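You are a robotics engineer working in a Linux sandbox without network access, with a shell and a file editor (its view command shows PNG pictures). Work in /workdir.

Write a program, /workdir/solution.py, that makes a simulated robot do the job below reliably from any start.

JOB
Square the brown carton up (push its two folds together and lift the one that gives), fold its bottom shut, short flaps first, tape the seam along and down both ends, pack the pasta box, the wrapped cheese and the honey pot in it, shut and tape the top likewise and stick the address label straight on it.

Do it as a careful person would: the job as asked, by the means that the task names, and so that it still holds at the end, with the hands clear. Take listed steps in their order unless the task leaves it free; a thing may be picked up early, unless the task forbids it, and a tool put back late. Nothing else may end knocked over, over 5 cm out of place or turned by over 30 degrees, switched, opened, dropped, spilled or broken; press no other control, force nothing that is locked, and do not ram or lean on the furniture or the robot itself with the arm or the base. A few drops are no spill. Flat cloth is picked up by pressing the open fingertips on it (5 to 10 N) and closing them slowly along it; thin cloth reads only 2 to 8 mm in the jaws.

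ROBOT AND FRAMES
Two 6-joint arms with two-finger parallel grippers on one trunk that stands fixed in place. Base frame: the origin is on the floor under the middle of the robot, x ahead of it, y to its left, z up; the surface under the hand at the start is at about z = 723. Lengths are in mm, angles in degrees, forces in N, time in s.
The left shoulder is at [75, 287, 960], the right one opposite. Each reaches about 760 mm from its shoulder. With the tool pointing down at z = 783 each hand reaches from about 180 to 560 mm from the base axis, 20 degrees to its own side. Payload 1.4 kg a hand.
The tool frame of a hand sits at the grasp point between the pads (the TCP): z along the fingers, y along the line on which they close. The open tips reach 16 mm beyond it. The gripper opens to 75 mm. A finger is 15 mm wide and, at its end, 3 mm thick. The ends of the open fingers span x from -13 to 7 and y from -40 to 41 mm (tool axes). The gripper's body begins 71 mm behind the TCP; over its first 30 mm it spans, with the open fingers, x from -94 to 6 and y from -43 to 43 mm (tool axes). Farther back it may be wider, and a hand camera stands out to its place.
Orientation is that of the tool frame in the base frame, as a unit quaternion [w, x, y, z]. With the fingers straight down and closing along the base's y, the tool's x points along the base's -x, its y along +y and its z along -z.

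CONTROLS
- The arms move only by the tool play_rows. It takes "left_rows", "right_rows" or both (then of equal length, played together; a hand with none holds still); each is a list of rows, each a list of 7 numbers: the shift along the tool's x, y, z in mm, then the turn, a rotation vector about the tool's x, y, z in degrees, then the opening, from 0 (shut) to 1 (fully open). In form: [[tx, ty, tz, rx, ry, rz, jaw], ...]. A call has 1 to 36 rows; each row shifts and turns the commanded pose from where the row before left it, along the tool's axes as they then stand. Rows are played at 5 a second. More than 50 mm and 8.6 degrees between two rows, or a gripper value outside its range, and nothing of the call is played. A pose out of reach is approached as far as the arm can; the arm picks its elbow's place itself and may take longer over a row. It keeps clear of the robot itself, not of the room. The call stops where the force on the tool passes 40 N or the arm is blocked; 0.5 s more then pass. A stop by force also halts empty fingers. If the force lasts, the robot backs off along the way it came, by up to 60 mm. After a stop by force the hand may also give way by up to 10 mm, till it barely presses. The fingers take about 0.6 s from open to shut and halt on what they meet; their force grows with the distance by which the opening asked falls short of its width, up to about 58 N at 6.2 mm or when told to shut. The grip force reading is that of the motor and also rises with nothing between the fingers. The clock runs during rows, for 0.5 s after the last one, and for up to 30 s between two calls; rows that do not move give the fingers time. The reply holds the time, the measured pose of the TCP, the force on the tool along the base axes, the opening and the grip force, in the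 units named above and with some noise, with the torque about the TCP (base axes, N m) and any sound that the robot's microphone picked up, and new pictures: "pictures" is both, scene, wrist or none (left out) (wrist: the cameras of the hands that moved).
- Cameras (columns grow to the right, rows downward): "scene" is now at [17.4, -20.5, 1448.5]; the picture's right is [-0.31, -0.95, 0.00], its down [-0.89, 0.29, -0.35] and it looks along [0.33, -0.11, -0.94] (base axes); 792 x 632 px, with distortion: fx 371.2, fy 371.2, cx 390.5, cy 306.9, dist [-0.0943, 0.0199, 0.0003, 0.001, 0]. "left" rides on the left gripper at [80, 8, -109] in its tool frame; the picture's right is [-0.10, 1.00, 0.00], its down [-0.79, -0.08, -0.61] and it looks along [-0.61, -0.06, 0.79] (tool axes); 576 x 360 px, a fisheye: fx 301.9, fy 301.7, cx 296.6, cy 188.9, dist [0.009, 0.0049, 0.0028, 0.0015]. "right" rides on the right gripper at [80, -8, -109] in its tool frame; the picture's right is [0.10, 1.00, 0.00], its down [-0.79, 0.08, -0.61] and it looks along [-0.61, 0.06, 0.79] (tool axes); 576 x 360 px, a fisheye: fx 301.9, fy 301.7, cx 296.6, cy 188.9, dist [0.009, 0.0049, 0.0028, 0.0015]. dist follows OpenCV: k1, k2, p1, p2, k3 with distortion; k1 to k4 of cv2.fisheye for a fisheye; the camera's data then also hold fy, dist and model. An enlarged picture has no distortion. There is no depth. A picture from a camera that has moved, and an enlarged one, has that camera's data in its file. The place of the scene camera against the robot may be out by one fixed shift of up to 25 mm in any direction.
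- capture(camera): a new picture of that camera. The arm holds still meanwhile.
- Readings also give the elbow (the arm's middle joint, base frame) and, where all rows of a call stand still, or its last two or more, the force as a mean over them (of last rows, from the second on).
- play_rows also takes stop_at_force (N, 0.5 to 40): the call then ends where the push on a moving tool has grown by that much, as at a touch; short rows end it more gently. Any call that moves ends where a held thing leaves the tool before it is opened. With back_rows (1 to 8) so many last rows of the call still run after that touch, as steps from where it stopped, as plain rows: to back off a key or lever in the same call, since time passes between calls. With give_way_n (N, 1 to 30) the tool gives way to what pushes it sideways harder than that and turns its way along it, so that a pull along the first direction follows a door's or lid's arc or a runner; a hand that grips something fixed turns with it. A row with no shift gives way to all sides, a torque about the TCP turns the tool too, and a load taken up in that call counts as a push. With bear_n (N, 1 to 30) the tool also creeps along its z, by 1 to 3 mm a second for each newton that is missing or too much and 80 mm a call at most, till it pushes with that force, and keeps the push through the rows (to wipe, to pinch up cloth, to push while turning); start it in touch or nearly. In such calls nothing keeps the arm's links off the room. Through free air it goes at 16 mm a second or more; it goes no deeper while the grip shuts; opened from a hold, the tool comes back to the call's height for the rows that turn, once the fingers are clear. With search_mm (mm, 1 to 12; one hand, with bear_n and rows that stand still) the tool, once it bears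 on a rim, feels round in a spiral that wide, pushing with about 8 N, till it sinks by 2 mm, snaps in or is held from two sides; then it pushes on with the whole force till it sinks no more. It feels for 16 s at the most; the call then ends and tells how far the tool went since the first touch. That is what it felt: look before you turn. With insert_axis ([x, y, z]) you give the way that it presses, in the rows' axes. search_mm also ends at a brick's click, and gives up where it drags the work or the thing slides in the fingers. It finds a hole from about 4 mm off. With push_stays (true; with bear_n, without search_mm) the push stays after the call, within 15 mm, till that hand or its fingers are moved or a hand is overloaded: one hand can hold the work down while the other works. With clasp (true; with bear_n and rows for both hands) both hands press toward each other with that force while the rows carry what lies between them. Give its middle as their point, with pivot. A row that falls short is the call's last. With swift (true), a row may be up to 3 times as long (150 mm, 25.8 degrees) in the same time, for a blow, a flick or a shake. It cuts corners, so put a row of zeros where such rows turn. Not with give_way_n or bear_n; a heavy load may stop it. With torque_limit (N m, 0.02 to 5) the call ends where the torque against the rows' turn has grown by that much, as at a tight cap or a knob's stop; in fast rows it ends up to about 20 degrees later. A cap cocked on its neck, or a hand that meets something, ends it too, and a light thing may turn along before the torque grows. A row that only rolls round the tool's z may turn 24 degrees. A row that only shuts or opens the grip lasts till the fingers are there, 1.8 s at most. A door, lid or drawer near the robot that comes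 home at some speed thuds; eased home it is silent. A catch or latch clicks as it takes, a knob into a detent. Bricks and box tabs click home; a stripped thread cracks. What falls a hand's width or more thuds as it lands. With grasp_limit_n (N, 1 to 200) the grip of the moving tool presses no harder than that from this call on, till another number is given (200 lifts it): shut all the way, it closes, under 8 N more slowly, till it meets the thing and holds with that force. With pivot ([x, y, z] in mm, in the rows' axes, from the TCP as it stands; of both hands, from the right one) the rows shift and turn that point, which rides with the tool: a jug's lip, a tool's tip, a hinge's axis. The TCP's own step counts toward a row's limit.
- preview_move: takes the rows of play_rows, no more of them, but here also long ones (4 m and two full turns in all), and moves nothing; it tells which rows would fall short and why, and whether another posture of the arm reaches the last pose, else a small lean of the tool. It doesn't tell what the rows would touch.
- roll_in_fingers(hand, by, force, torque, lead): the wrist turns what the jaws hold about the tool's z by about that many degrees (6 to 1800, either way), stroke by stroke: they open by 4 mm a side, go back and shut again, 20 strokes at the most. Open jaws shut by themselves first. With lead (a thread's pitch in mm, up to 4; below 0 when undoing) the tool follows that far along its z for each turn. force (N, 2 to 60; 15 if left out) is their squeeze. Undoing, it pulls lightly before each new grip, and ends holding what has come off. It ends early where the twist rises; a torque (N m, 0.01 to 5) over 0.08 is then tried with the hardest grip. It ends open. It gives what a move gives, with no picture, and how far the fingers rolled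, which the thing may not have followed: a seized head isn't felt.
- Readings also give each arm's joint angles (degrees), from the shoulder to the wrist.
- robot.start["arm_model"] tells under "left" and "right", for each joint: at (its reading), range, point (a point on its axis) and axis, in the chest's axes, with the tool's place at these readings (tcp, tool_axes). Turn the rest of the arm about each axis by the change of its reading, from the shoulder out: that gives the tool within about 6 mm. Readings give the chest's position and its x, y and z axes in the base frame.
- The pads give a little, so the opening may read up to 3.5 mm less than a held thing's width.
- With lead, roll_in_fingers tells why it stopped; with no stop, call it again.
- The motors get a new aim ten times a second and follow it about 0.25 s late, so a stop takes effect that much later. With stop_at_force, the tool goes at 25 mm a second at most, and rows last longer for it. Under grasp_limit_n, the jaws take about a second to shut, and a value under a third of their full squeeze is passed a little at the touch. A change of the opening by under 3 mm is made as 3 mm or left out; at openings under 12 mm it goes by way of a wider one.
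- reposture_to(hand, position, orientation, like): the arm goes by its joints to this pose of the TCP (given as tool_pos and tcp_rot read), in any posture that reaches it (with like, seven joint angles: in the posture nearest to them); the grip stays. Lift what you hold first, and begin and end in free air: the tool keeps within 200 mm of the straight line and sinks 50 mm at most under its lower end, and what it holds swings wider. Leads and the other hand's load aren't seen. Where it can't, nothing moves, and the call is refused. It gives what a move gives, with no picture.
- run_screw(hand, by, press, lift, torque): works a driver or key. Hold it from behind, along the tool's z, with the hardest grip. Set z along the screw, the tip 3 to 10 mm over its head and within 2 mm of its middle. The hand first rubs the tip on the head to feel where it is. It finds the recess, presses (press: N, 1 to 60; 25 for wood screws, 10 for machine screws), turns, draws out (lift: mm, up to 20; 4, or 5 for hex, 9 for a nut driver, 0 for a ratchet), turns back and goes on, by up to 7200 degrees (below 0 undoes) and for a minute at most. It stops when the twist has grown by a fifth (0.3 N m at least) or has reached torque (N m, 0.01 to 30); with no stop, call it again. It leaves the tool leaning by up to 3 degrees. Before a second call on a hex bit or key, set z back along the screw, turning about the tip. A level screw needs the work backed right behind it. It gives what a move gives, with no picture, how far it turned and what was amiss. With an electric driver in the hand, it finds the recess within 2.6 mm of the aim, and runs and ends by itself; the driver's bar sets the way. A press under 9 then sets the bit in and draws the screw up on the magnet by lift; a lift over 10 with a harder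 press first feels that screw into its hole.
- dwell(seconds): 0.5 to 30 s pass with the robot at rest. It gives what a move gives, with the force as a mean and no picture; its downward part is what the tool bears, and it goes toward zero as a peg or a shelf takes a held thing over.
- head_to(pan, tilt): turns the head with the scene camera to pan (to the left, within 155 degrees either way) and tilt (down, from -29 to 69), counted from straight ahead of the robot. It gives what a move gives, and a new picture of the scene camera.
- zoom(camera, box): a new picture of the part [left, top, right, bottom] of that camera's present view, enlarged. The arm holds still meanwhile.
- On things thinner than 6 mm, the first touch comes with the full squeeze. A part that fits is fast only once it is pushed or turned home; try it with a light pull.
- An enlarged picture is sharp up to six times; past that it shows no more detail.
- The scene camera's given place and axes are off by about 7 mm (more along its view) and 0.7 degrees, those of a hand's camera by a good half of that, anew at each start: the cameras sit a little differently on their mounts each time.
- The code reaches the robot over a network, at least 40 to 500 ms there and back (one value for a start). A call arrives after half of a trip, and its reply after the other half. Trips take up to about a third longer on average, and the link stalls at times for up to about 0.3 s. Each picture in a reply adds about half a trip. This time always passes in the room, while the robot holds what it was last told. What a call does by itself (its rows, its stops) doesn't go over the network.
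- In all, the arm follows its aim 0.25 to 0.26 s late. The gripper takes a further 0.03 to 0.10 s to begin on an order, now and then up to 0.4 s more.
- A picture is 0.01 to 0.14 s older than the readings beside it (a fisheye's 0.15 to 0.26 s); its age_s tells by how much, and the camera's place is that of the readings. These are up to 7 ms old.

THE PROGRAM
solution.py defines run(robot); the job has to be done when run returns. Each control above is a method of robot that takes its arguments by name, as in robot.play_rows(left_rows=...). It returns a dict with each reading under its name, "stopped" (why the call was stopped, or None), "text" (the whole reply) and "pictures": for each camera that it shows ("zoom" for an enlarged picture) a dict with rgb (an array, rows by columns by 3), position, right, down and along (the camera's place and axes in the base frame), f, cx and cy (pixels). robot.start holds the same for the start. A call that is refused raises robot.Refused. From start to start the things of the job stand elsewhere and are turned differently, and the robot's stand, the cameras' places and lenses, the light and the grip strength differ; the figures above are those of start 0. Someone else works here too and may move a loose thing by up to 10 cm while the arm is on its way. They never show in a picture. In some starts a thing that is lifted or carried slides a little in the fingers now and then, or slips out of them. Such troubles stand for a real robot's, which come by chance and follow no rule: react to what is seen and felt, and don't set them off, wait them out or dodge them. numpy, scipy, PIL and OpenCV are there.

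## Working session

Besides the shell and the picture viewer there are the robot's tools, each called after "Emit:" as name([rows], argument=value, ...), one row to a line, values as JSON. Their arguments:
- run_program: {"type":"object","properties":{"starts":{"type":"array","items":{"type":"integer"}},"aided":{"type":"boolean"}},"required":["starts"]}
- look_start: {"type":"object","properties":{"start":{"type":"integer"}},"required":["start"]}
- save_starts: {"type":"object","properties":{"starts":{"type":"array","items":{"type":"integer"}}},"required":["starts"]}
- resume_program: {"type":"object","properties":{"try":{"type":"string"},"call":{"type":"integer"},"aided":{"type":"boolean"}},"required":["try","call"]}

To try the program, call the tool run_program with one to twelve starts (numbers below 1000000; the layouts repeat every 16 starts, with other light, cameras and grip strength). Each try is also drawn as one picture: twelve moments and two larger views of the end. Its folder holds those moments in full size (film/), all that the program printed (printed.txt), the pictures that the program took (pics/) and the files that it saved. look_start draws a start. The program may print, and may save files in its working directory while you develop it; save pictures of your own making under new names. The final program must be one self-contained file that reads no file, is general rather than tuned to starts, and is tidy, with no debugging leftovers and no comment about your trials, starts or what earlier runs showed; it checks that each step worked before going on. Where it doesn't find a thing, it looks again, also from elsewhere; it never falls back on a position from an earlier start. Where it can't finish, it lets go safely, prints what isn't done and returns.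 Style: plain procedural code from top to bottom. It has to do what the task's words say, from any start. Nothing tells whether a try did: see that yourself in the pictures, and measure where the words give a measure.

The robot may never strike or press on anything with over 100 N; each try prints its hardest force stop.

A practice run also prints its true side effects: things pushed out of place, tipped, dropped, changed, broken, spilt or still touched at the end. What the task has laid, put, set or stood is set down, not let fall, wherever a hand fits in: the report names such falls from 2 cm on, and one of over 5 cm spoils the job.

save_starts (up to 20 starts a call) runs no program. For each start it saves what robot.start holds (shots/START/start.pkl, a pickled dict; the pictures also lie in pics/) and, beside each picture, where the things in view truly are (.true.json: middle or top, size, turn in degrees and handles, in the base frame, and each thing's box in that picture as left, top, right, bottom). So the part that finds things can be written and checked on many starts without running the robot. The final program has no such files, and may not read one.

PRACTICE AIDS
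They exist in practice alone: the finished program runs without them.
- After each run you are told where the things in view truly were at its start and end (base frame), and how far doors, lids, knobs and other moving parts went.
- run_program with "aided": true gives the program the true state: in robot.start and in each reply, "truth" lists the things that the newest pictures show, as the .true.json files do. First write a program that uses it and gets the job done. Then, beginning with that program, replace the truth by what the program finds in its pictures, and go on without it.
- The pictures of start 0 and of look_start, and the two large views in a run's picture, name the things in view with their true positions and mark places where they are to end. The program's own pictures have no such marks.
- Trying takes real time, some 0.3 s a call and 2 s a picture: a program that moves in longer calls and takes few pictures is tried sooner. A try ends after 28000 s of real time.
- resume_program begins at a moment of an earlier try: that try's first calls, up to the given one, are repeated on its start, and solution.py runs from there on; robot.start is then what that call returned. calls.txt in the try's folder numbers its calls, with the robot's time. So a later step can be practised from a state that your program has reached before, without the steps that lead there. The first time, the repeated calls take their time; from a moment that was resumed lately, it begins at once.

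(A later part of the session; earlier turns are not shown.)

```bash
cd /workdir && cat src/c_seeing.py src/d_calibrate.py
```

```text
# ---------------------------------------------------------------- pictures

def picture_from(data, hand=None):
    """A picture with its camera set where it truly is, its slopes, and the parts of the robot in its way."""
    eye, axes = vec(*data["position"]), np.column_stack([data["right"], data["down"], data["along"]])
    light = np.log(cv2.GaussianBlur(data["rgb"].astype(np.float32), (0, 0), 1.1) + 12)
    channels = np.dstack([light.mean(2), 2.5 * (light[..., 0] - light[..., 1]), 2 * (light[..., 1] - light[..., 2])])
    balls = {h: body_balls(h, read_joints(h), read_gap(h), loaded=False) for h in SIDE}
    picture = {"light": light, "slopes": [cv2.Sobel(channels, cv2.CV_32F, 1 - k, k, scale=1 / 8) for k in (0, 1)],
               "size": vec(*light.shape[1::-1]), "focal": vec(data["f"], data.get("fy", data["f"])),
               "centre": vec(data["cx"], data["cy"]), "dist": data.get("dist"), "fisheye": data.get("model") == "fisheye"}
    if hand is None:
        picture.update(eye=WORLD["scene"][0] @ eye + WORLD["scene"][1], axes=WORLD["scene"][0] @ axes)
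    else:
        place, tool = read_pose(hand)
        picture.update(hand=hand, joints=read_joints(hand), mount=(tool.T @ (eye - place), tool.T @ axes))
        picture["eye"], picture["axes"] = hand_camera(picture, ARM[hand]["errors"])
        balls[hand] = balls[hand][3:]
    return {**picture, "robot": np.vstack(list(balls.values()))}


def hand_camera(picture, errors):
    """Place and axes of a hand's camera; the last six errors are those of its mount."""
    place, tool = true_pose(picture["hand"], picture["joints"], errors)
    return place + tool @ (picture["mount"][0] + errors[11:14]), tool @ turn(errors[14:17]) @ picture["mount"][1]


def project(picture, points):
    seen = (points - picture["eye"]) @ picture["axes"]
    flat, k = seen[..., :2], picture["dist"]
    if picture["fisheye"]:
        radius = norm(flat)[..., None] + 1e-9
        angle = np.arctan2(radius, seen[..., 2:])
        flat = flat / radius * angle * np.polyval([*k[::-1], 1], angle ** 2)
    else:
        flat = flat / np.maximum(seen[..., 2:], 1)
        if k is not None and len(k):
            flat = flat * np.polyval([k[1], k[0], 1], (flat ** 2).sum(-1, keepdims=True))
    return picture["centre"] + picture["focal"] * flat


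def scene_picture(place, half):
    """An enlarged picture from the scene camera that reaches `half` mm to either side of a place."""
    whole = WORLD["view"]
    reach = np.minimum(half * whole["focal"][0] / ((place - whole["eye"]) @ whole["axes"][:, 2]), whole["size"] / 2 - 1)
    middle = np.clip(project(whole, place), reach, whole["size"] - reach)
    box = [int(v) for v in (*(middle - reach), *(middle + reach))]
    return picture_from(call("zoom", camera="scene", box=box)["pictures"]["zoom"])


def hand_picture(hand):
    return picture_from(call("capture", camera=hand)["pictures"][hand], hand)


def in_view(picture, points, solids):
    """Which points are in the picture, and behind neither the solids nor the robot."""
    pixels, rays = project(picture, points), points - picture["eye"]
    seen = (pixels > 3).all(1) & (pixels < picture["size"] - 4).all(1) & (rays @ picture["axes"][:, 2] > 10)
    for middle, axes, half in solids:
        start, step, half = (picture["eye"] - middle) @ axes, rays @ axes + 1e-9, np.maximum(half - 0.8, 0.05)
        a, b = (-half - start) / step, (half - start) / step
        enter, leave = np.minimum(a, b).max(1), np.maximum(a, b).min(1)
        seen &= (enter >= leave) | (enter > 1 - 2 / norm(rays)) | (leave < 0)
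    to_balls, length = picture["robot"][:, :3] - picture["eye"], norm(rays)[:, None]
    along = rays / length @ to_balls.T
    nearest = np.clip(along, 0, length)
    return seen & ((to_balls ** 2).sum(1) - 2 * nearest * along + nearest ** 2 > (picture["robot"][:, 3] + 3) ** 2).all(1)


def normals_in(picture, points, tangents):
    """The pixels of edge points, and the edges' normals there."""
    pixels = project(picture, points)
    run = project(picture, points + tangents) - pixels
    return pixels, run[:, ::-1] * (1, -1) / (norm(run)[:, None] + 1e-9)


def clearness(slope):
    slope = np.maximum(slope, 0)
    return slope ** 2 / (slope ** 2 + 0.02 ** 2)


def edge_peaks(picture, pixels, normals, reach, count):
    """Offsets (px) and clearness of the clearest edges along the normals through the pixels."""
    steps, tangents = np.arange(-reach - 1, reach + 2), normals[:, ::-1] * (-1, 1)
    spots = pixels[:, None] + normals[:, None] * steps[:, None]
    gx, gy = (np.mean([cv2.remap(slope, (spots + side * tangents[:, None]).astype(np.float32), None, cv2.INTER_LINEAR)
                       for side in (-3, 0, 3)], 0) for slope in picture["slopes"])
    across, along = (norm(gx * d[:, 0, None, None] + gy * d[:, 1, None, None]) for d in (normals, tangents))
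    before, here, after = across[:, :-2], across[:, 1:-1], across[:, 2:]
    height = np.where((here > before) & (here >= after), here - 1.5 * along[:, 1:-1], 0)
    offset = np.clip(steps[1:-1] + 0.5 * (before - after) / np.minimum(before - 2 * here + after, -1e-9), -reach, reach)
    best = np.argsort(-height, 1)[:, :count]
    return np.take_along_axis(offset, best, 1), clearness(np.take_along_axis(height, best, 1))


def fit(picture, model, guess, spread, tries=150):
    """Finds the values, within about `spread` of the guess, that lay a model's edges on those in the picture.

    model(values) gives edge points, their tangents and the solids that may hide them. The result holds
    the values, their covariance, the count of points in view and the share of these that met an edge.
    """
    dice, eye = np.random.default_rng(0), np.eye(len(guess))
    found = np.zeros(len(guess))
    for stage, (widest, starts) in enumerate(((70, tries), (25, tries // 2), (6, 8), (4, 8))):
        values = guess + found * spread
        points, tangents, solids = model(values)
        seen = in_view(picture, points, solids)
        if seen.sum() < 8:
            return {"values": values, "covariance": np.diag(spread ** 2), "count": 0, "share": 0.0}
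        pixels, normals = normals_in(picture, points[seen], tangents[seen])
        gain = np.column_stack([((project(picture, model(values + 0.01 * spread * e)[0][seen]) - pixels) * normals).sum(1)
                                for e in eye]) / 0.01
        reach = int(np.clip(2.2 * np.percentile(norm(gain), 75), 4, widest))
        offsets, clear = edge_peaks(picture, pixels, normals, reach, 7 if stage < 2 else 3)
        squares = (gain[:, :, None] * gain[:, None, :]).reshape(len(gain), -1)
        trials = dice.normal(size=(starts, len(guess)))
        trials *= (1, dice.random(trials.shape) < 0.3, 0.05, 0.03)[stage]
        trials[0] = 0
        for blur in ((7, 7, 5, 5, 3.5, 3.5, 2.5, 2.5, 1.8, 1.8), (4, 3, 2.5, 2.5, 1.8, 1.8), (2.5, 1.8, 1.3, 1.3, 1.3))[min(stage, 2)]:
            weights = clear * np.exp(-0.5 * ((offsets - (trials @ gain.T)[..., None]) / blur) ** 2)
            targets, weights = offsets[np.arange(len(gain)), weights.argmax(2)], weights.max(2)
            best = (weights.sum(1) - ((trials + found) ** 2).sum(1)).argmax()
            firmness = (weights @ squares).reshape(-1, *eye.shape) / blur ** 2 + 2 * eye
            trials = np.linalg.solve(firmness, ((weights * targets) @ gain / blur ** 2 - 2 * found)[..., None])[..., 0]
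        found = found + trials[best]
    return {"values": guess + found * spread, "covariance": np.linalg.inv(firmness[best]) * np.outer(spread, spread),
            "count": int(seen.sum()), "share": float(weights[best].mean())}


def edge_maps(picture, slack):
    """For eight directions, how clear an edge runs that way within `slack` pixels of each pixel."""
    gx, gy = picture["slopes"]
    xx, xy, yy = (cv2.blur((a * b).sum(2), (3, 3)) for a, b in ((gx, gx), (gx, gy), (gy, gy)))
    maps = []
    for angle in np.arange(8) * 22.5:
        across = np.maximum(xx * cos(angle) ** 2 + xy * sin(2 * angle) + yy * sin(angle) ** 2, 0)
        clear = clearness(np.sqrt(across) - 2.5 * np.sqrt(np.maximum(xx + yy - across, 0))).astype(np.float32)
        maps.append(cv2.GaussianBlur(cv2.dilate(clear, np.ones((slack + 1,) * 2)), (0, 0), 0.4 * slack + 0.3))
    return np.array(maps)


def direction_of(normals):
    return np.round(heading(normals.T) / 22.5).astype(int) % 8


def pixel_values(picture, layers, layer, points):
    """The values of the given layers at the points' pixels; NaN outside the picture."""
    pixels = project(picture, points) + 0.5
    inside = ((pixels > 0) & (pixels < picture["size"])).all(-1)
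    pixels = (pixels * inside[..., None]).astype(int)
    return np.where(inside, layers[layer, pixels[..., 1], pixels[..., 0]], np.nan)


def mean_seen(values, unseen):
    return np.nan_to_num(values, nan=unseen).mean(-1)


def colour_contrast(picture, colour, inside, outside):
    """How far, from 0 to 1, the points inside have more of a colour than those outside."""
    layer = (picture["light"] @ colour)[None]
    more = pixel_values(picture, layer, 0, inside) - pixel_values(picture, layer, 0, outside)
    return mean_seen(np.clip(more, -0.5, 1), 0)


def search(picture, model, middle, reach, yaws, step, paint=None, count=4):
    """The places and turns, within `reach` of the middle, at which a model suits the picture best.

    model(x, y, yaw) gives edges as for fit, and paint(x, y, yaw) what colour_contrast takes.
    """
    xs, ys = (np.arange(-(r // step), r // step + 1) * step for r in np.broadcast_to(reach, 2))
    shifts = np.array([(x, y, 0) for x in xs for y in ys], float)[:, None]
    maps = edge_maps(picture, int(step * picture["focal"][0] / norm(vec(*middle[:2], MAT_Z) - picture["eye"])) + 1)
    scores = []
    for yaw in yaws:
        points, tangents, solids = model(*middle[:2], yaw)
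        seen = in_view({**picture, "robot": picture["robot"][:0], "centre": picture["centre"] + 5e3,
                        "size": picture["size"] + 1e4}, points, solids)
        points, tangents = points[seen], tangents[seen]
        direction = direction_of(normals_in(picture, points, tangents)[1])
        scores.append(mean_seen(pixel_values(picture, maps, direction, points + shifts), 0.1))
        if paint:
            colour, inside, outside = paint(*middle[:2], yaw)
            scores[-1] += 0.4 * colour_contrast(picture, colour, inside + shifts, outside + shifts)
    scores, spots = np.array(scores), []
    for _ in range(count):
        k, i = np.unravel_index(scores.argmax(), scores.shape)
        spots.append(vec(*(middle[:2] + shifts[i, 0, :2]), yaws[k]))
        scores[np.ix_(np.abs(np.array(yaws) - yaws[k]) < 12, norm(shifts[:, 0] - shifts[i, 0]) < 3.5 * step)] = -9
    return spots


# ---------------------------------------------------------------- shapes

def lines(ends, spacing=9):
    """Points and tangents spread along lines."""
    points, tangents = [], []
    for a, b in np.array(ends, float):
        count = max(1, round(norm(b - a) / spacing))
        points += [a + (b - a) * (k + 0.5) / count for k in range(count)]
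        tangents += [unit(b - a)] * count
    return np.array(points), np.array(tangents)


def rectangle(a, b, z, x=0):
    corners = [(x - a, -b, z), (x + a, -b, z), (x + a, b, z), (x - a, b, z)]
    return list(zip(corners, corners[1:] + corners[:1]))


def circle(x, y, z, radius, count=24):
    corners = [(x + radius * cos(a), y + radius * sin(a), z) for a in np.arange(count) * 360 / count]
    return list(zip(corners, corners[1:] + corners[:1]))


def post(x, y, low, high, radius):
    """Solids that together come close to an upright cylinder."""
    return [(vec(x, y, (low + high) / 2), turn(Z * a), vec(0.96 * radius, 0.28 * radius, (high - low) / 2)) for a in range(0, 180, 30)]


def cuboid(a, b, height):
    return rectangle(a, b, 0) + rectangle(a, b, height) + [((x, y, 0), (x, y, height)) for x in (-a, a) for y in (-b, b)]


def shape(edges, solids, colour, inside, outside, spacing=9):
    return {"edges": lines(edges, spacing), "solids": solids, "colour": vec(*colour),
            "inside": np.array(inside, float), "outside": np.array(outside, float)}


def ring(a, b, z, x=0, y=0):
    """Twelve points round a rectangle."""
    return [(x + a * i, y + b * j, z) for i in (-1, -0.33, 0.33, 1) for j in (-1, -0.33, 0.33, 1) if max(abs(i), abs(j)) == 1]


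def flat_carton_edges():
    edges = [((-50, -202, 10), (50, -202, 10)), ((-50, 202, 5), (50, 202, 5))]
    for s in (-1, 1):
        edges += [((s * 133.3, -197, 13), (s * 133.3, 37, 13)), ((s * 129.3, 44, 12), (s * 129.3, 198, 7.5)),
                  ((s * 53, -198, 13), (s * 130, -198, 13)), ((s * 50, 199, 7), (s * 126, 199, 7)),
                  ((s * 55, 37, 13), (s * 130, 37, 13)), ((s * 52, 43, 12), (s * 126, 43, 12))]
    return edges


ROLL, ROLLER, ROLLER_RADIUS = vec(129, 27, 29), vec(235, -34, 29), 12.0
SHAPES = {
    "mat": shape(rectangle(175, 225, 0), [], (-4, 4, 0), ring(165, 215, 0), ring(185, 235, 0), 10),
    "flat carton": shape(flat_carton_edges(), [block((-137, -208, -2), (137, 208, 5))], (4, -4, 0),
                         ring(120, 190, 12), ring(145, 215, 0), 10),
    "pasta box": shape(cuboid(55, 26, 60), [block((-55, -26, 0), (55, 26, 60))], (-1.3, 0, 1.3),
                       ring(44, 17, 60), ring(85, 65, 30), 6),
    "wrapped cheese": shape(rectangle(33, 18, 40) + rectangle(48.5, 23.5, 38.5), [block((-47, -22, 0), (47, 22, 38))],
                            (1.7, -1.7, 0), ring(24, 13, 40), ring(42, 21.5, 40), 6),
    "honey pot": shape(circle(0, 0, 63, 25) + circle(0, 0, 53, 25) + circle(0, 0, 2, 25), post(0, 0, 0, 63, 25),
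                       (1, 1, -2), ring(13, 13, 63)[::2] + ring(13, 13, 25)[::2], ring(55, 55, 30), 6),
    "tape gun": shape(circle(*ROLL[:2], 56, 37.5) + circle(*ROLL[:2], 56, 54) + circle(*ROLL[:2], 59, 14.5, 10)
                      + circle(*ROLLER[:2], 56, ROLLER_RADIUS, 10)
                      + [((-58, y, z), (60, y, z)) for y, z in ((-10, 43), (9.3, 15))],
                      [block((-61, -9, 16), (65, 9, 42)), block((200, -44, 3), (246, -5, 54))] + post(*ROLL[:2], 0, 55, 54),
                      (2.5, -2.5, 0), ring(19, 19, 55, *ROLL[:2])[::2] + ring(50, 4, 44)[::2],
                      ring(50, 50, 55, *ROLL[:2])[::2] + ring(70, 45, 29)[::2]),
    "label": shape(rectangle(57, 38, 75) + rectangle(59, 60, 74, 26)[:3],
                   [block((-33, -60, 0), (85, 60, 73)), block((-57, -38, 72), (-30, 38, 74))], (0.4, 0.4, 0.4), ring(36, 34, 75, 17), ring(45, 50, 75, 27), 7),
}


def placed(name, place, axes):
    """The edge points, tangents and solids of a thing at a pose."""
    points, tangents = SHAPES[name]["edges"]
    solids = [(place + axes @ middle, axes @ own, half) for middle, own, half in SHAPES[name]["solids"]]
    return place + points @ axes.T, tangents @ axes.T, solids


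def painted(name, place, axes):
    return SHAPES[name]["colour"], *(place + SHAPES[name][part] @ axes.T for part in ("inside", "outside"))


def likeness(thing):
    return thing["share"] * min(1, thing["count"] / 30) + 0.5 * thing["colour"]


def locate(picture, name, middle, reach, yaws, step=5, floor=TABLE_Z, behind=()):
    """Looks for a thing that stands near the middle; gives its place, its turn and how well it fits."""
    def pose(x, y, yaw):
        return vec(x, y, floor), turn(Z * yaw)

    def model(*values):
        points, tangents, solids = placed(name, *pose(*values))
        return points, tangents, solids + list(behind)

    found = []
    for spot in search(picture, lambda *v: placed(name, *pose(*v)), middle, reach, yaws, step, lambda *v: painted(name, *pose(*v))):
        result = fit(picture, lambda v: model(*v), spot, vec(step, step, 4 if len(yaws) > 1 else 0.5), 40)
        place, axes = pose(*result["values"])
        found.append({"place": place, "axes": axes, "yaw": result["values"][2], "solids": placed(name, place, axes)[2],
                      "share": result["share"], "count": result["count"],
                      "colour": float(colour_contrast(picture, *painted(name, place, axes)))})
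    return max(found, key=likeness)


# ---------------------------------------------------------------- bringing cameras and arms to agree

# Expected size and spread of an arm's errors: joints, root shift, root tilt, camera shift, camera turn.
USUAL_ERRORS = vec(0, 0.7, 0, 0, 0, 0, 0, 0, -4, 0, -0.9, 0, 0, 0, 0, 0, 0)
ERROR_SPREAD = vec(1.2, 1.2, 1.5, 3, 3, 3, 7, 7, 7, 0.7, 0.7, 3.5, 3.5, 3.5, 0.4, 0.4, 0.4)
# Pitch, roll, spin and height of the fingertips for the pictures that an arm is measured by.
MEASURING_POSES = ((15, 0, 0, 900), (25, 30, -20, 960), (15, 50, 10, 930), (20, 45, -50, 880), (12, 25, -90, 930),
                   (0, 10, -60, 860), (30, 10, -70, 900), (0, -15, 0, 850), (-5, 20, 30, 890), (35, 0, 20, 850))


def bench_edges(mat, flat):
    """Edges of the mat and of the flat carton on it; each is given by x, y and yaw."""
    a, b = (placed(name, vec(x, y, MAT_Z), turn(Z * yaw)) for name, (x, y, yaw) in (("mat", mat), ("flat carton", flat)))
    return np.vstack([a[0], b[0]]), np.vstack([a[1], b[1]]), b[2]


def jolted(edges, about, values):
    """Edges shifted by the first three values and turned about a place by the other three."""
    points, tangents, solids = edges
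    axes = turn(values[3:])
    origin = about + values[:3] - axes @ about
    return origin + points @ axes.T, tangents @ axes.T, [(origin + axes @ m, axes @ a, half) for m, a, half in solids]


def shift_scene(about, values):
    axes, (old_axes, old_shift) = turn(values[3:]), WORLD["scene"]
    WORLD["scene"] = axes @ old_axes, about + values[:3] + axes @ (old_shift - about)


def find_bench():
    """Finds the mat and the flat carton; their known sizes give the scene camera's height and tilt."""
    for half in (480, 650):
        picture = scene_picture(vec(430, 0, MAT_Z), half)
        flat = locate(picture, "flat carton", vec(430, 0), half / 2.4, np.arange(-45, 46, 3), 7, MAT_Z)
        mat = locate(picture, "mat", vec(430, 0), half / 2.4, np.arange(-6, 7, 2), 7, MAT_Z, flat["solids"])
        about = mat["place"]
        picture = scene_picture((about + flat["place"]) / 2, 330)
        guess = vec(*about[:2], mat["yaw"], *flat["place"][:2], flat["yaw"], 0, 0, 0)
        result = fit(picture, lambda v: jolted(bench_edges(v[:3], v[3:6]), about, vec(0, 0, *v[6:], 0)),
                     guess, vec(4, 4, 0.7, 4, 4, 0.7, 12, 0.7, 0.7), 400)
        if result["share"] > 0.55:
            values = result["values"]
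            shift_scene(about, -vec(0, 0, *values[6:], 0))
            return values[:3], values[3:6]
    raise Trouble("the mat with the flat carton is not to be seen")


def measuring_pose(hand, camera, edges, pitch, roll, spin, height):
    """Of the safe places for a hand held thus, the one from which its camera sees most of the edges."""
    room, best, most = room_for(hand, JAW_SPAN), None, 40
    for x in range(260, 561, 50):
        for y in range(-40, 321, 60):
            point = way(vec(x, y * SIDE[hand], height), pointing(hand, pitch, roll, spin), JAW_SPAN)
            q = joints_at(hand, point)
            if room(q) > 30:
                eye, axes = hand_camera({**camera, "joints": q}, ARM[hand]["errors"])
                view = {**camera, "eye": eye, "axes": axes, "robot": body_balls(hand, q, JAW_SPAN)[3:]}
                worth = (in_view(view, edges[0], edges[2]) * np.minimum(1, 300 / norm(edges[0] - eye)) ** 2).sum()
                if worth > most:
                    best, most = point, worth
    return best


def sight(picture, errors, edges, spread, tries):
    """Where the edges seem to lie in a hand's picture, as a jolt about its fingertips."""
    eye, axes = hand_camera(picture, errors)
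    place, tool = true_pose(picture["hand"], picture["joints"], errors)
    about = place + tool @ TIP
    steep = (eye[2] - MAT_Z) / norm(edges[0] - eye) > 0.3
    near = edges[0][steep], edges[1][steep], edges[2]
    view = {**picture, "eye": eye, "axes": axes, "robot": carried(hand_balls(picture["hand"], JAW_SPAN)[3:], place, tool)}
    result = fit(view, lambda v: jolted(near, about, v), np.zeros(6), spread, tries)
    noise = 2 * result["covariance"] + np.diag([0.6 ** 2] * 3 + [0.15 ** 2] * 3)
    return {**result, "picture": picture, "eye": eye, "axes": axes, "about": about, "weigh": np.linalg.inv(np.linalg.cholesky(noise))}


def solve_errors(pictures, edges, middle):
    """Both arms' errors, and the jolt that takes the scene camera's frame to theirs; then the share of pictures that agree."""
    usual = np.r_[USUAL_ERRORS, USUAL_ERRORS, 0, 0, 0]
    spread = np.r_[ERROR_SPREAD, ERROR_SPREAD, 25, 25, 0.7]

    def split(values):
        return {"left": values[:17], "right": values[17:34]}, vec(*values[34:36], 0, 0, 0, values[36])

    def misses(values, sights, base):
        errors, jolt = split(values)
        more = jolt - base
        for seen in sights:
            eye, axes = hand_camera(seen["picture"], errors[seen["picture"]["hand"]])
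            back = seen["axes"] @ axes.T
            about = middle + jolt[:3] + turn(more[3:]) @ (seen["about"] - middle - base[:3])
            yield seen["weigh"] @ (np.r_[seen["eye"] + back @ (about - eye) - seen["about"],
                                         turn_of(back @ turn(more[3:]))] - seen["values"])

    def residuals(values, sights, base):
        softened = [miss / (1 + miss @ miss / 20) ** 0.4 for miss in misses(values, sights, base)]
        return np.concatenate([(values - usual) / spread] + softened)

    values = usual
    for leeway, tries in ((vec(17, 17, 8, 2.5, 2.5, 2.5), 500), (vec(4, 4, 3, 1, 1, 1), 100)):
        errors, base = split(values)
        sights = [sight(p, errors[p["hand"]], jolted(edges, middle, base), leeway, tries) for p in pictures]
        sights = [seen for seen in sights if seen["share"] > 0.5 and seen["count"] > 50]
        values = least_squares(residuals, values, x_scale=spread, max_nfev=25, args=(sights, base)).x
    agreeing = [seen["picture"]["hand"] for seen, miss in zip(sights, misses(values, sights, base)) if norm(miss) < 6]
    return *split(values), min(agreeing.count(hand) for hand in SIDE)


def measure_arms():
    """Measures both arms against the mat and the flat carton, with the cameras on the hands; tells whether all agrees."""
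    mat, flat = find_bench()
    WORLD["mat"], edges, pictures = vec(*mat[:2], MAT_Z), bench_edges(mat, flat), []
    for hand in SIDE:
        camera = hand_picture(hand)
        for pose in MEASURING_POSES:
            point = measuring_pose(hand, camera, edges, *pose)
            if point:
                travel(hand, point, rest=1.2)
                pictures.append(hand_picture(hand))
        park(hand)
    WORLD["flat"] = look_at_flat({"place": vec(*flat[:2], MAT_Z), "yaw": flat[2]})
    if norm(WORLD["flat"]["place"][:2] - flat[:2]) > 5:
        return False
    errors, jolt, agreeing = solve_errors(pictures, edges, WORLD["mat"])
    #D print('  cal', len(pictures), agreeing, WORLD['mat'] + jolt[:3], jolt[5], '\n  ', errors['left'], '\n  ', errors['right'])
    if agreeing < 5:
        return False
    shift_scene(WORLD["mat"], jolt)
    WORLD["mat"], WORLD["pan"] = WORLD["mat"] + jolt[:3], None
    WORLD["flat"]["place"] += jolt[:3]
    for hand in SIDE:
        q = joints_at(hand, aim(hand))
        ARM[hand]["errors"] = errors[hand]
        ARM[hand]["aim"] = way_at(hand, q, JAW_SPAN)
    return True


def calibrate():
    park()
    turn_head(0)
    if not any(measure_arms() for _ in range(3)):
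        raise Trouble("the hands' pictures do not agree")
    turn_head(0)
```

```bash
cd /workdir && cat src/e_carton.py src/f_look.py
```

```text
# ---------------------------------------------------------------- the carton

LENGTH, WIDTH, HEIGHT, FLAP, BOARD = 244.0, 164.0, 102.0, 80.5, 4.0
FAR, NEAR, LEFT, RIGHT = range(4)


def carton_at(place, axes, upper=(0, 0, 0, 0), lower=(0, 0, 0, 0), shear=0.0):
    """A carton that rests on the mat. Its own x runs along the seam and its z along the tube.

    Flaps are listed as far, near (the short ones), left and right; 0 is upright and 90 shut.
    """
    carton = {"middle": vec(*place[:2], 0), "axes": axes, "shear": shear, "upper": vec(*upper), "lower": vec(*lower)}
    lowest = min(middle[2] - np.abs(own[2]) @ half for middle, own, half in boards(carton).values())
    carton["middle"][2] = MAT_Z - lowest
    return carton


def yaw_of(carton):
    """The heading of the seam; of a lying carton, that of the tube."""
    return heading(carton["axes"][:, 0 if carton["axes"][2, 2] > 0.7 else 2])


def wall(carton, side):
    """A wall's middle, its inward normal, its direction and its half length."""
    along, across, _ = carton["axes"].T
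    slant = sin(carton["shear"]) * along + cos(carton["shear"]) * across
    s = 1 if side in (FAR, LEFT) else -1
    if side in (FAR, NEAR):
        normal = cos(carton["shear"]) * along - sin(carton["shear"]) * across
        return carton["middle"] + s * LENGTH / 2 * along, -s * normal, slant, WIDTH / 2
    return carton["middle"] + s * WIDTH / 2 * slant, -s * across, along, LENGTH / 2


def hinge(carton, side, end=1):
    """The middle of a flap's crease; end is 1 for the upper flaps and -1 for the lower."""
    return wall(carton, side)[0] + end * carton["axes"][:, 2] * (HEIGHT / 2 - (4 if side in (FAR, NEAR) else 0))


def boards(carton):
    """The walls and flaps as solids, under (side, 0) and (side, end)."""
    solids, up = {}, carton["axes"][:, 2]
    for side in range(4):
        middle, inward, along, half = wall(carton, side)
        solids[side, 0] = middle, np.column_stack([up, along, inward]), vec(HEIGHT / 2 - (4 if side in (FAR, NEAR) else 0), half, BOARD / 2)
        for end, angle in ((1, carton["upper"][side]), (-1, carton["lower"][side])):
            out, face = end * up * cos(angle) + inward * sin(angle), inward * cos(angle) - end * up * sin(angle)
            solids[side, end] = (hinge(carton, side, end) + out * FLAP / 2, np.column_stack([out, along, face]),
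                                 vec(FLAP / 2, half - 5, BOARD / 2))
    return solids


# Edge points in a board's own axes, as parts of its half sizes, with the axis that each edge runs along.
FLAP_RIM = [(x, y, 0) for x in np.linspace(-0.7, 0.85, 7) for y in (-1, 1)]
FLAP_EDGES = {count: np.array(FLAP_RIM + [(1, y, 1) for y in np.linspace(-0.93, 0.93, count)]) for count in (15, 22)}
CREASE_EDGES = {count: np.array([(-1, y, 1) for y in np.linspace(-0.93, 0.93, count)]) for count in (15, 22)}
CORNER_EDGES = np.array([(x, y * 1.008, 0) for x in np.linspace(-0.85, 0.85, 9) for y in (-1, 1)])


def board_edges(solid, marks):
    middle, axes, half = solid
    return middle + (marks[:, :2] * half[:2]) @ axes[:, :2].T, axes.T[marks[:, 2].astype(int)]


def carton_edges(carton, bent):
    """Edge points, tangents and solids of the carton. Only the creases listed as bent show as edges."""
    solids, edges = boards(carton), []
    for (side, end), solid in solids.items():
        count = 15 if side in (FAR, NEAR) else 22
        if end == 1 or end == -1 and carton["lower"][side] < 45:
            edges.append(board_edges(solid, FLAP_EDGES[count]))
        if (side, end) in bent:
            edges.append(board_edges(solid, CREASE_EDGES[count]))
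        if not end and side in (LEFT, RIGHT):
            edges.append(board_edges(solid, CORNER_EDGES))
    return np.vstack([e[0] for e in edges]), np.vstack([e[1] for e in edges]), list(solids.values())


def bent_creases(carton):
    return [(side, end) for end, key in ((1, "upper"), (-1, "lower")) for side in range(4) if abs(carton[key][side]) > 25]


def varied(carton, x, y, yaw=0, shear=0, upper=0):
    return carton_at(vec(x, y), turn(Z * yaw) @ carton["axes"], carton["upper"] + upper, carton["lower"], carton["shear"] + shear)


def best_flap_angle(picture, maps, carton, side, usual, leeway):
    """The angle at which an upper flap's edges are seen best."""
    marks, scores = FLAP_EDGES[15 if side in (FAR, NEAR) else 22], {}
    for angle in np.arange(usual - 2.5 * leeway, usual + 2.5 * leeway, 2.0):
        upper = carton["upper"].copy()
        upper[side] = angle
        solids = boards({**carton, "upper": upper})
        points, tangents = board_edges(solids[side, 1], marks)
        seen = in_view(picture, points, solids.values())
        clear = pixel_values(picture, maps, direction_of(normals_in(picture, points, tangents)[1]), points)
        scores[angle] = (clear[seen] - 0.3).sum() - 0.7 * ((angle - usual) / leeway) ** 2
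    return max(scores, key=scores.get)


def locate_carton(picture, guess, reach=30, swing=10, shear=0.3, flaps=4):
    """Fits the carton to a picture, from a guess; the other arguments tell how far that may be off."""
    flaps, bent, found = np.broadcast_to(flaps, 4) + 0.1, bent_creases(guess), []
    maps = edge_maps(picture, 2)
    yaws = np.arange(-(swing // 2.5), swing // 2.5 + 1) * 2.5
    for spot in search(picture, lambda *v: carton_edges(varied(guess, *v), bent), guess["middle"], reach, yaws, 5, count=2):
        values = vec(*spot, 0, 0, 0, 0, 0)
        for spread in (vec(5, 5, 2, shear, *np.minimum(flaps, 8)), vec(2, 2, 1, min(shear, 2), *np.minimum(flaps, 3))):
            result = fit(picture, lambda v: carton_edges(varied(guess, *v[:4], v[4:]), bent), values, spread, 60)
            values = result["values"]
            carton = varied(guess, *values[:4], values[4:])
            for side in np.flatnonzero((flaps > 5) & (spread[0] > 2)):
                carton["upper"][side] = best_flap_angle(picture, maps, carton, side, guess["upper"][side], flaps[side])
                values[4 + side] = carton["upper"][side] - guess["upper"][side]
        found.append({**carton, "share": result["share"], "count": result["count"]})
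    return max(found, key=lambda carton: carton["share"])


# ---------------------------------------------------------------- finding things

# Where a thing is looked for first, from the middle of the mat, how far round there, and at which turns.
ZONES = {"pasta box": (vec(-30, 420, 0), vec(290, 240), np.arange(-90, 90, 6)),
         "wrapped cheese": (vec(-30, 420, 0), vec(290, 240), np.arange(-90, 90, 6)),
         "label": (vec(170, 330, 0), vec(200, 200), np.arange(-44, 45, 4)),
         "honey pot": (vec(-50, -440, 0), vec(220, 200), np.zeros(1)),
         "tape gun": (vec(-90, -320, 0), vec(150, 150), np.arange(-45, 46, 3))}


def turn_head(pan):
    if WORLD["pan"] != pan:
        WORLD["pan"], WORLD["view"] = pan, picture_from(call("head_to", pan=pan, tilt=58)["pictures"]["scene"])


def locate_again(picture, name, thing, reach):
    turns = thing["yaw"] + np.arange(-6, 7, 3) if len(ZONES[name][2]) > 1 else [0]
    return locate(picture, name, thing["place"], reach, turns, 3, behind=boards(WORLD["carton"]).values() if WORLD["carton"] else ())


def close_picture(name, thing):
    points = placed(name, thing["place"], thing["axes"])[0]
    middle = (points.min(0) + points.max(0)) / 2
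    return scene_picture(middle, norm(points - middle).max() + 60)


def find_thing(name):
    """Finds a thing with the scene camera. If in doubt, it looks farther round, with the head turned."""
    offset, reach, yaws = ZONES[name]
    middle, found = WORLD["mat"] + offset, []
    park()
    for pan, more in ((0, 0), (round(heading(middle) / 2), 100), (round(heading(middle)), 40)):
        turn_head(pan)
        rough = locate(scene_picture(middle, reach.max() + more + 110), name, middle, reach + more, yaws, 6)
        found.append(locate_again(close_picture(name, rough), name, rough, 9))
        if likeness(found[-1]) > 0.8:
            break
    turn_head(0)
    thing = max(found, key=lambda one: likeness(one) + 0.1 * (one is found[0]))
    #D seen_thing(name, thing, len(found))
    if likeness(thing) < 0.55:
        raise Trouble(f"the {name} is not to be seen")
    WORLD["things"][name] = thing
    return thing


def confirmed(hand, name):
    """Looks at a thing with the camera of the hand over it; gives nothing if it has been moved meanwhile.

    That camera judges best where the thing lies to its right or left, so only this is taken over.
    """
    thing, picture = WORLD["things"][name], hand_picture(hand)
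    now = locate_again(picture, name, thing, 15)
    #D e = placed(name, now['place'], now['axes']); save(name, picture, e[0], e[2]); refresh(); seen_thing(name, now, 0); print('     shift', now['place'] - thing['place'])
    if likeness(now) > 0.48 and now["share"] > 0.4 and norm(now["place"] - thing["place"]) < 14:
        sideways = picture["axes"][:, 0] * (1, 1, 0)
        return {**thing, "place": thing["place"] + sideways * (sideways @ (now["place"] - thing["place"]))}


def survey():
    for name in ZONES:
        find_thing(name)


def look_at_flat(near):
    """The flat carton, looked for close to where it lay and, if it is not there, farther round."""
    for reach, swing, step in ((12, 6, 4), (130, 45, 7)):
        flat = locate(scene_picture(near["place"], 270 + reach), "flat carton", near["place"], reach,
                      near["yaw"] + np.arange(-swing, swing + 1, 3), step, MAT_Z)
        #D print('  flat', flat['place'][:2], flat['yaw'], '%.2f %.2f' % (flat['share'], flat['colour']), flat['count'])
        if flat["share"] > 0.55:
            return flat
    raise Trouble("the flat carton is not to be seen")


def look_at_carton(guess=None, shear=2, flaps=5, or_else=()):
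    """Parks the hands and finds the carton; shear and flaps tell how far the guess may be off in these."""
    guess = WORLD["carton"] = guess or WORLD["carton"]
    park()
    picture = scene_picture(guess["middle"], 290)
    near = locate_carton(picture, guess, 30, 10, shear, flaps)
    far = max((locate_carton(picture, one, 120, 25, shear, flaps) for one in (guess, *or_else)), key=lambda carton: carton["share"])
    carton = far if far["share"] > near["share"] + 0.04 else near
    #D seen_carton(picture, guess, carton, near, far, shear, flaps)
    if carton["share"] < 0.33:
        raise Trouble("the carton is not as it should be")
    WORLD["carton"] = carton
    return carton


def track_carton(guess):
    """Finds the carton close to a guess with the hands where they are; if they hide it, the guess stands."""
    now = locate_carton(scene_picture(guess["middle"], 290), guess, 20, 5, 0.3, 0)
    #D print('  track', '%.2f' % now['share'], now['count'], now['middle'] - guess['middle'], yaw_of(now) - yaw_of(guess), '|', now['middle'].round(), round(yaw_of(now)), true_carton())
    WORLD["carton"] = now if now["count"] > 60 and now["share"] > 0.4 else guess
    return WORLD["carton"]


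def has_moved(carton):
    """Whether the carton has left its place since it was found; the hands stay where they are."""
    now = locate_carton(scene_picture(carton["middle"], 290), carton, 5, 0, 0.3, 2)
    #D print('  still', '%.2f' % now['share'], now['count'], now['middle'] - carton['middle'])
    return now["count"] > 50 and (now["share"] < 0.6 * carton["share"] or norm(now["middle"] - carton["middle"]) > 9)
```

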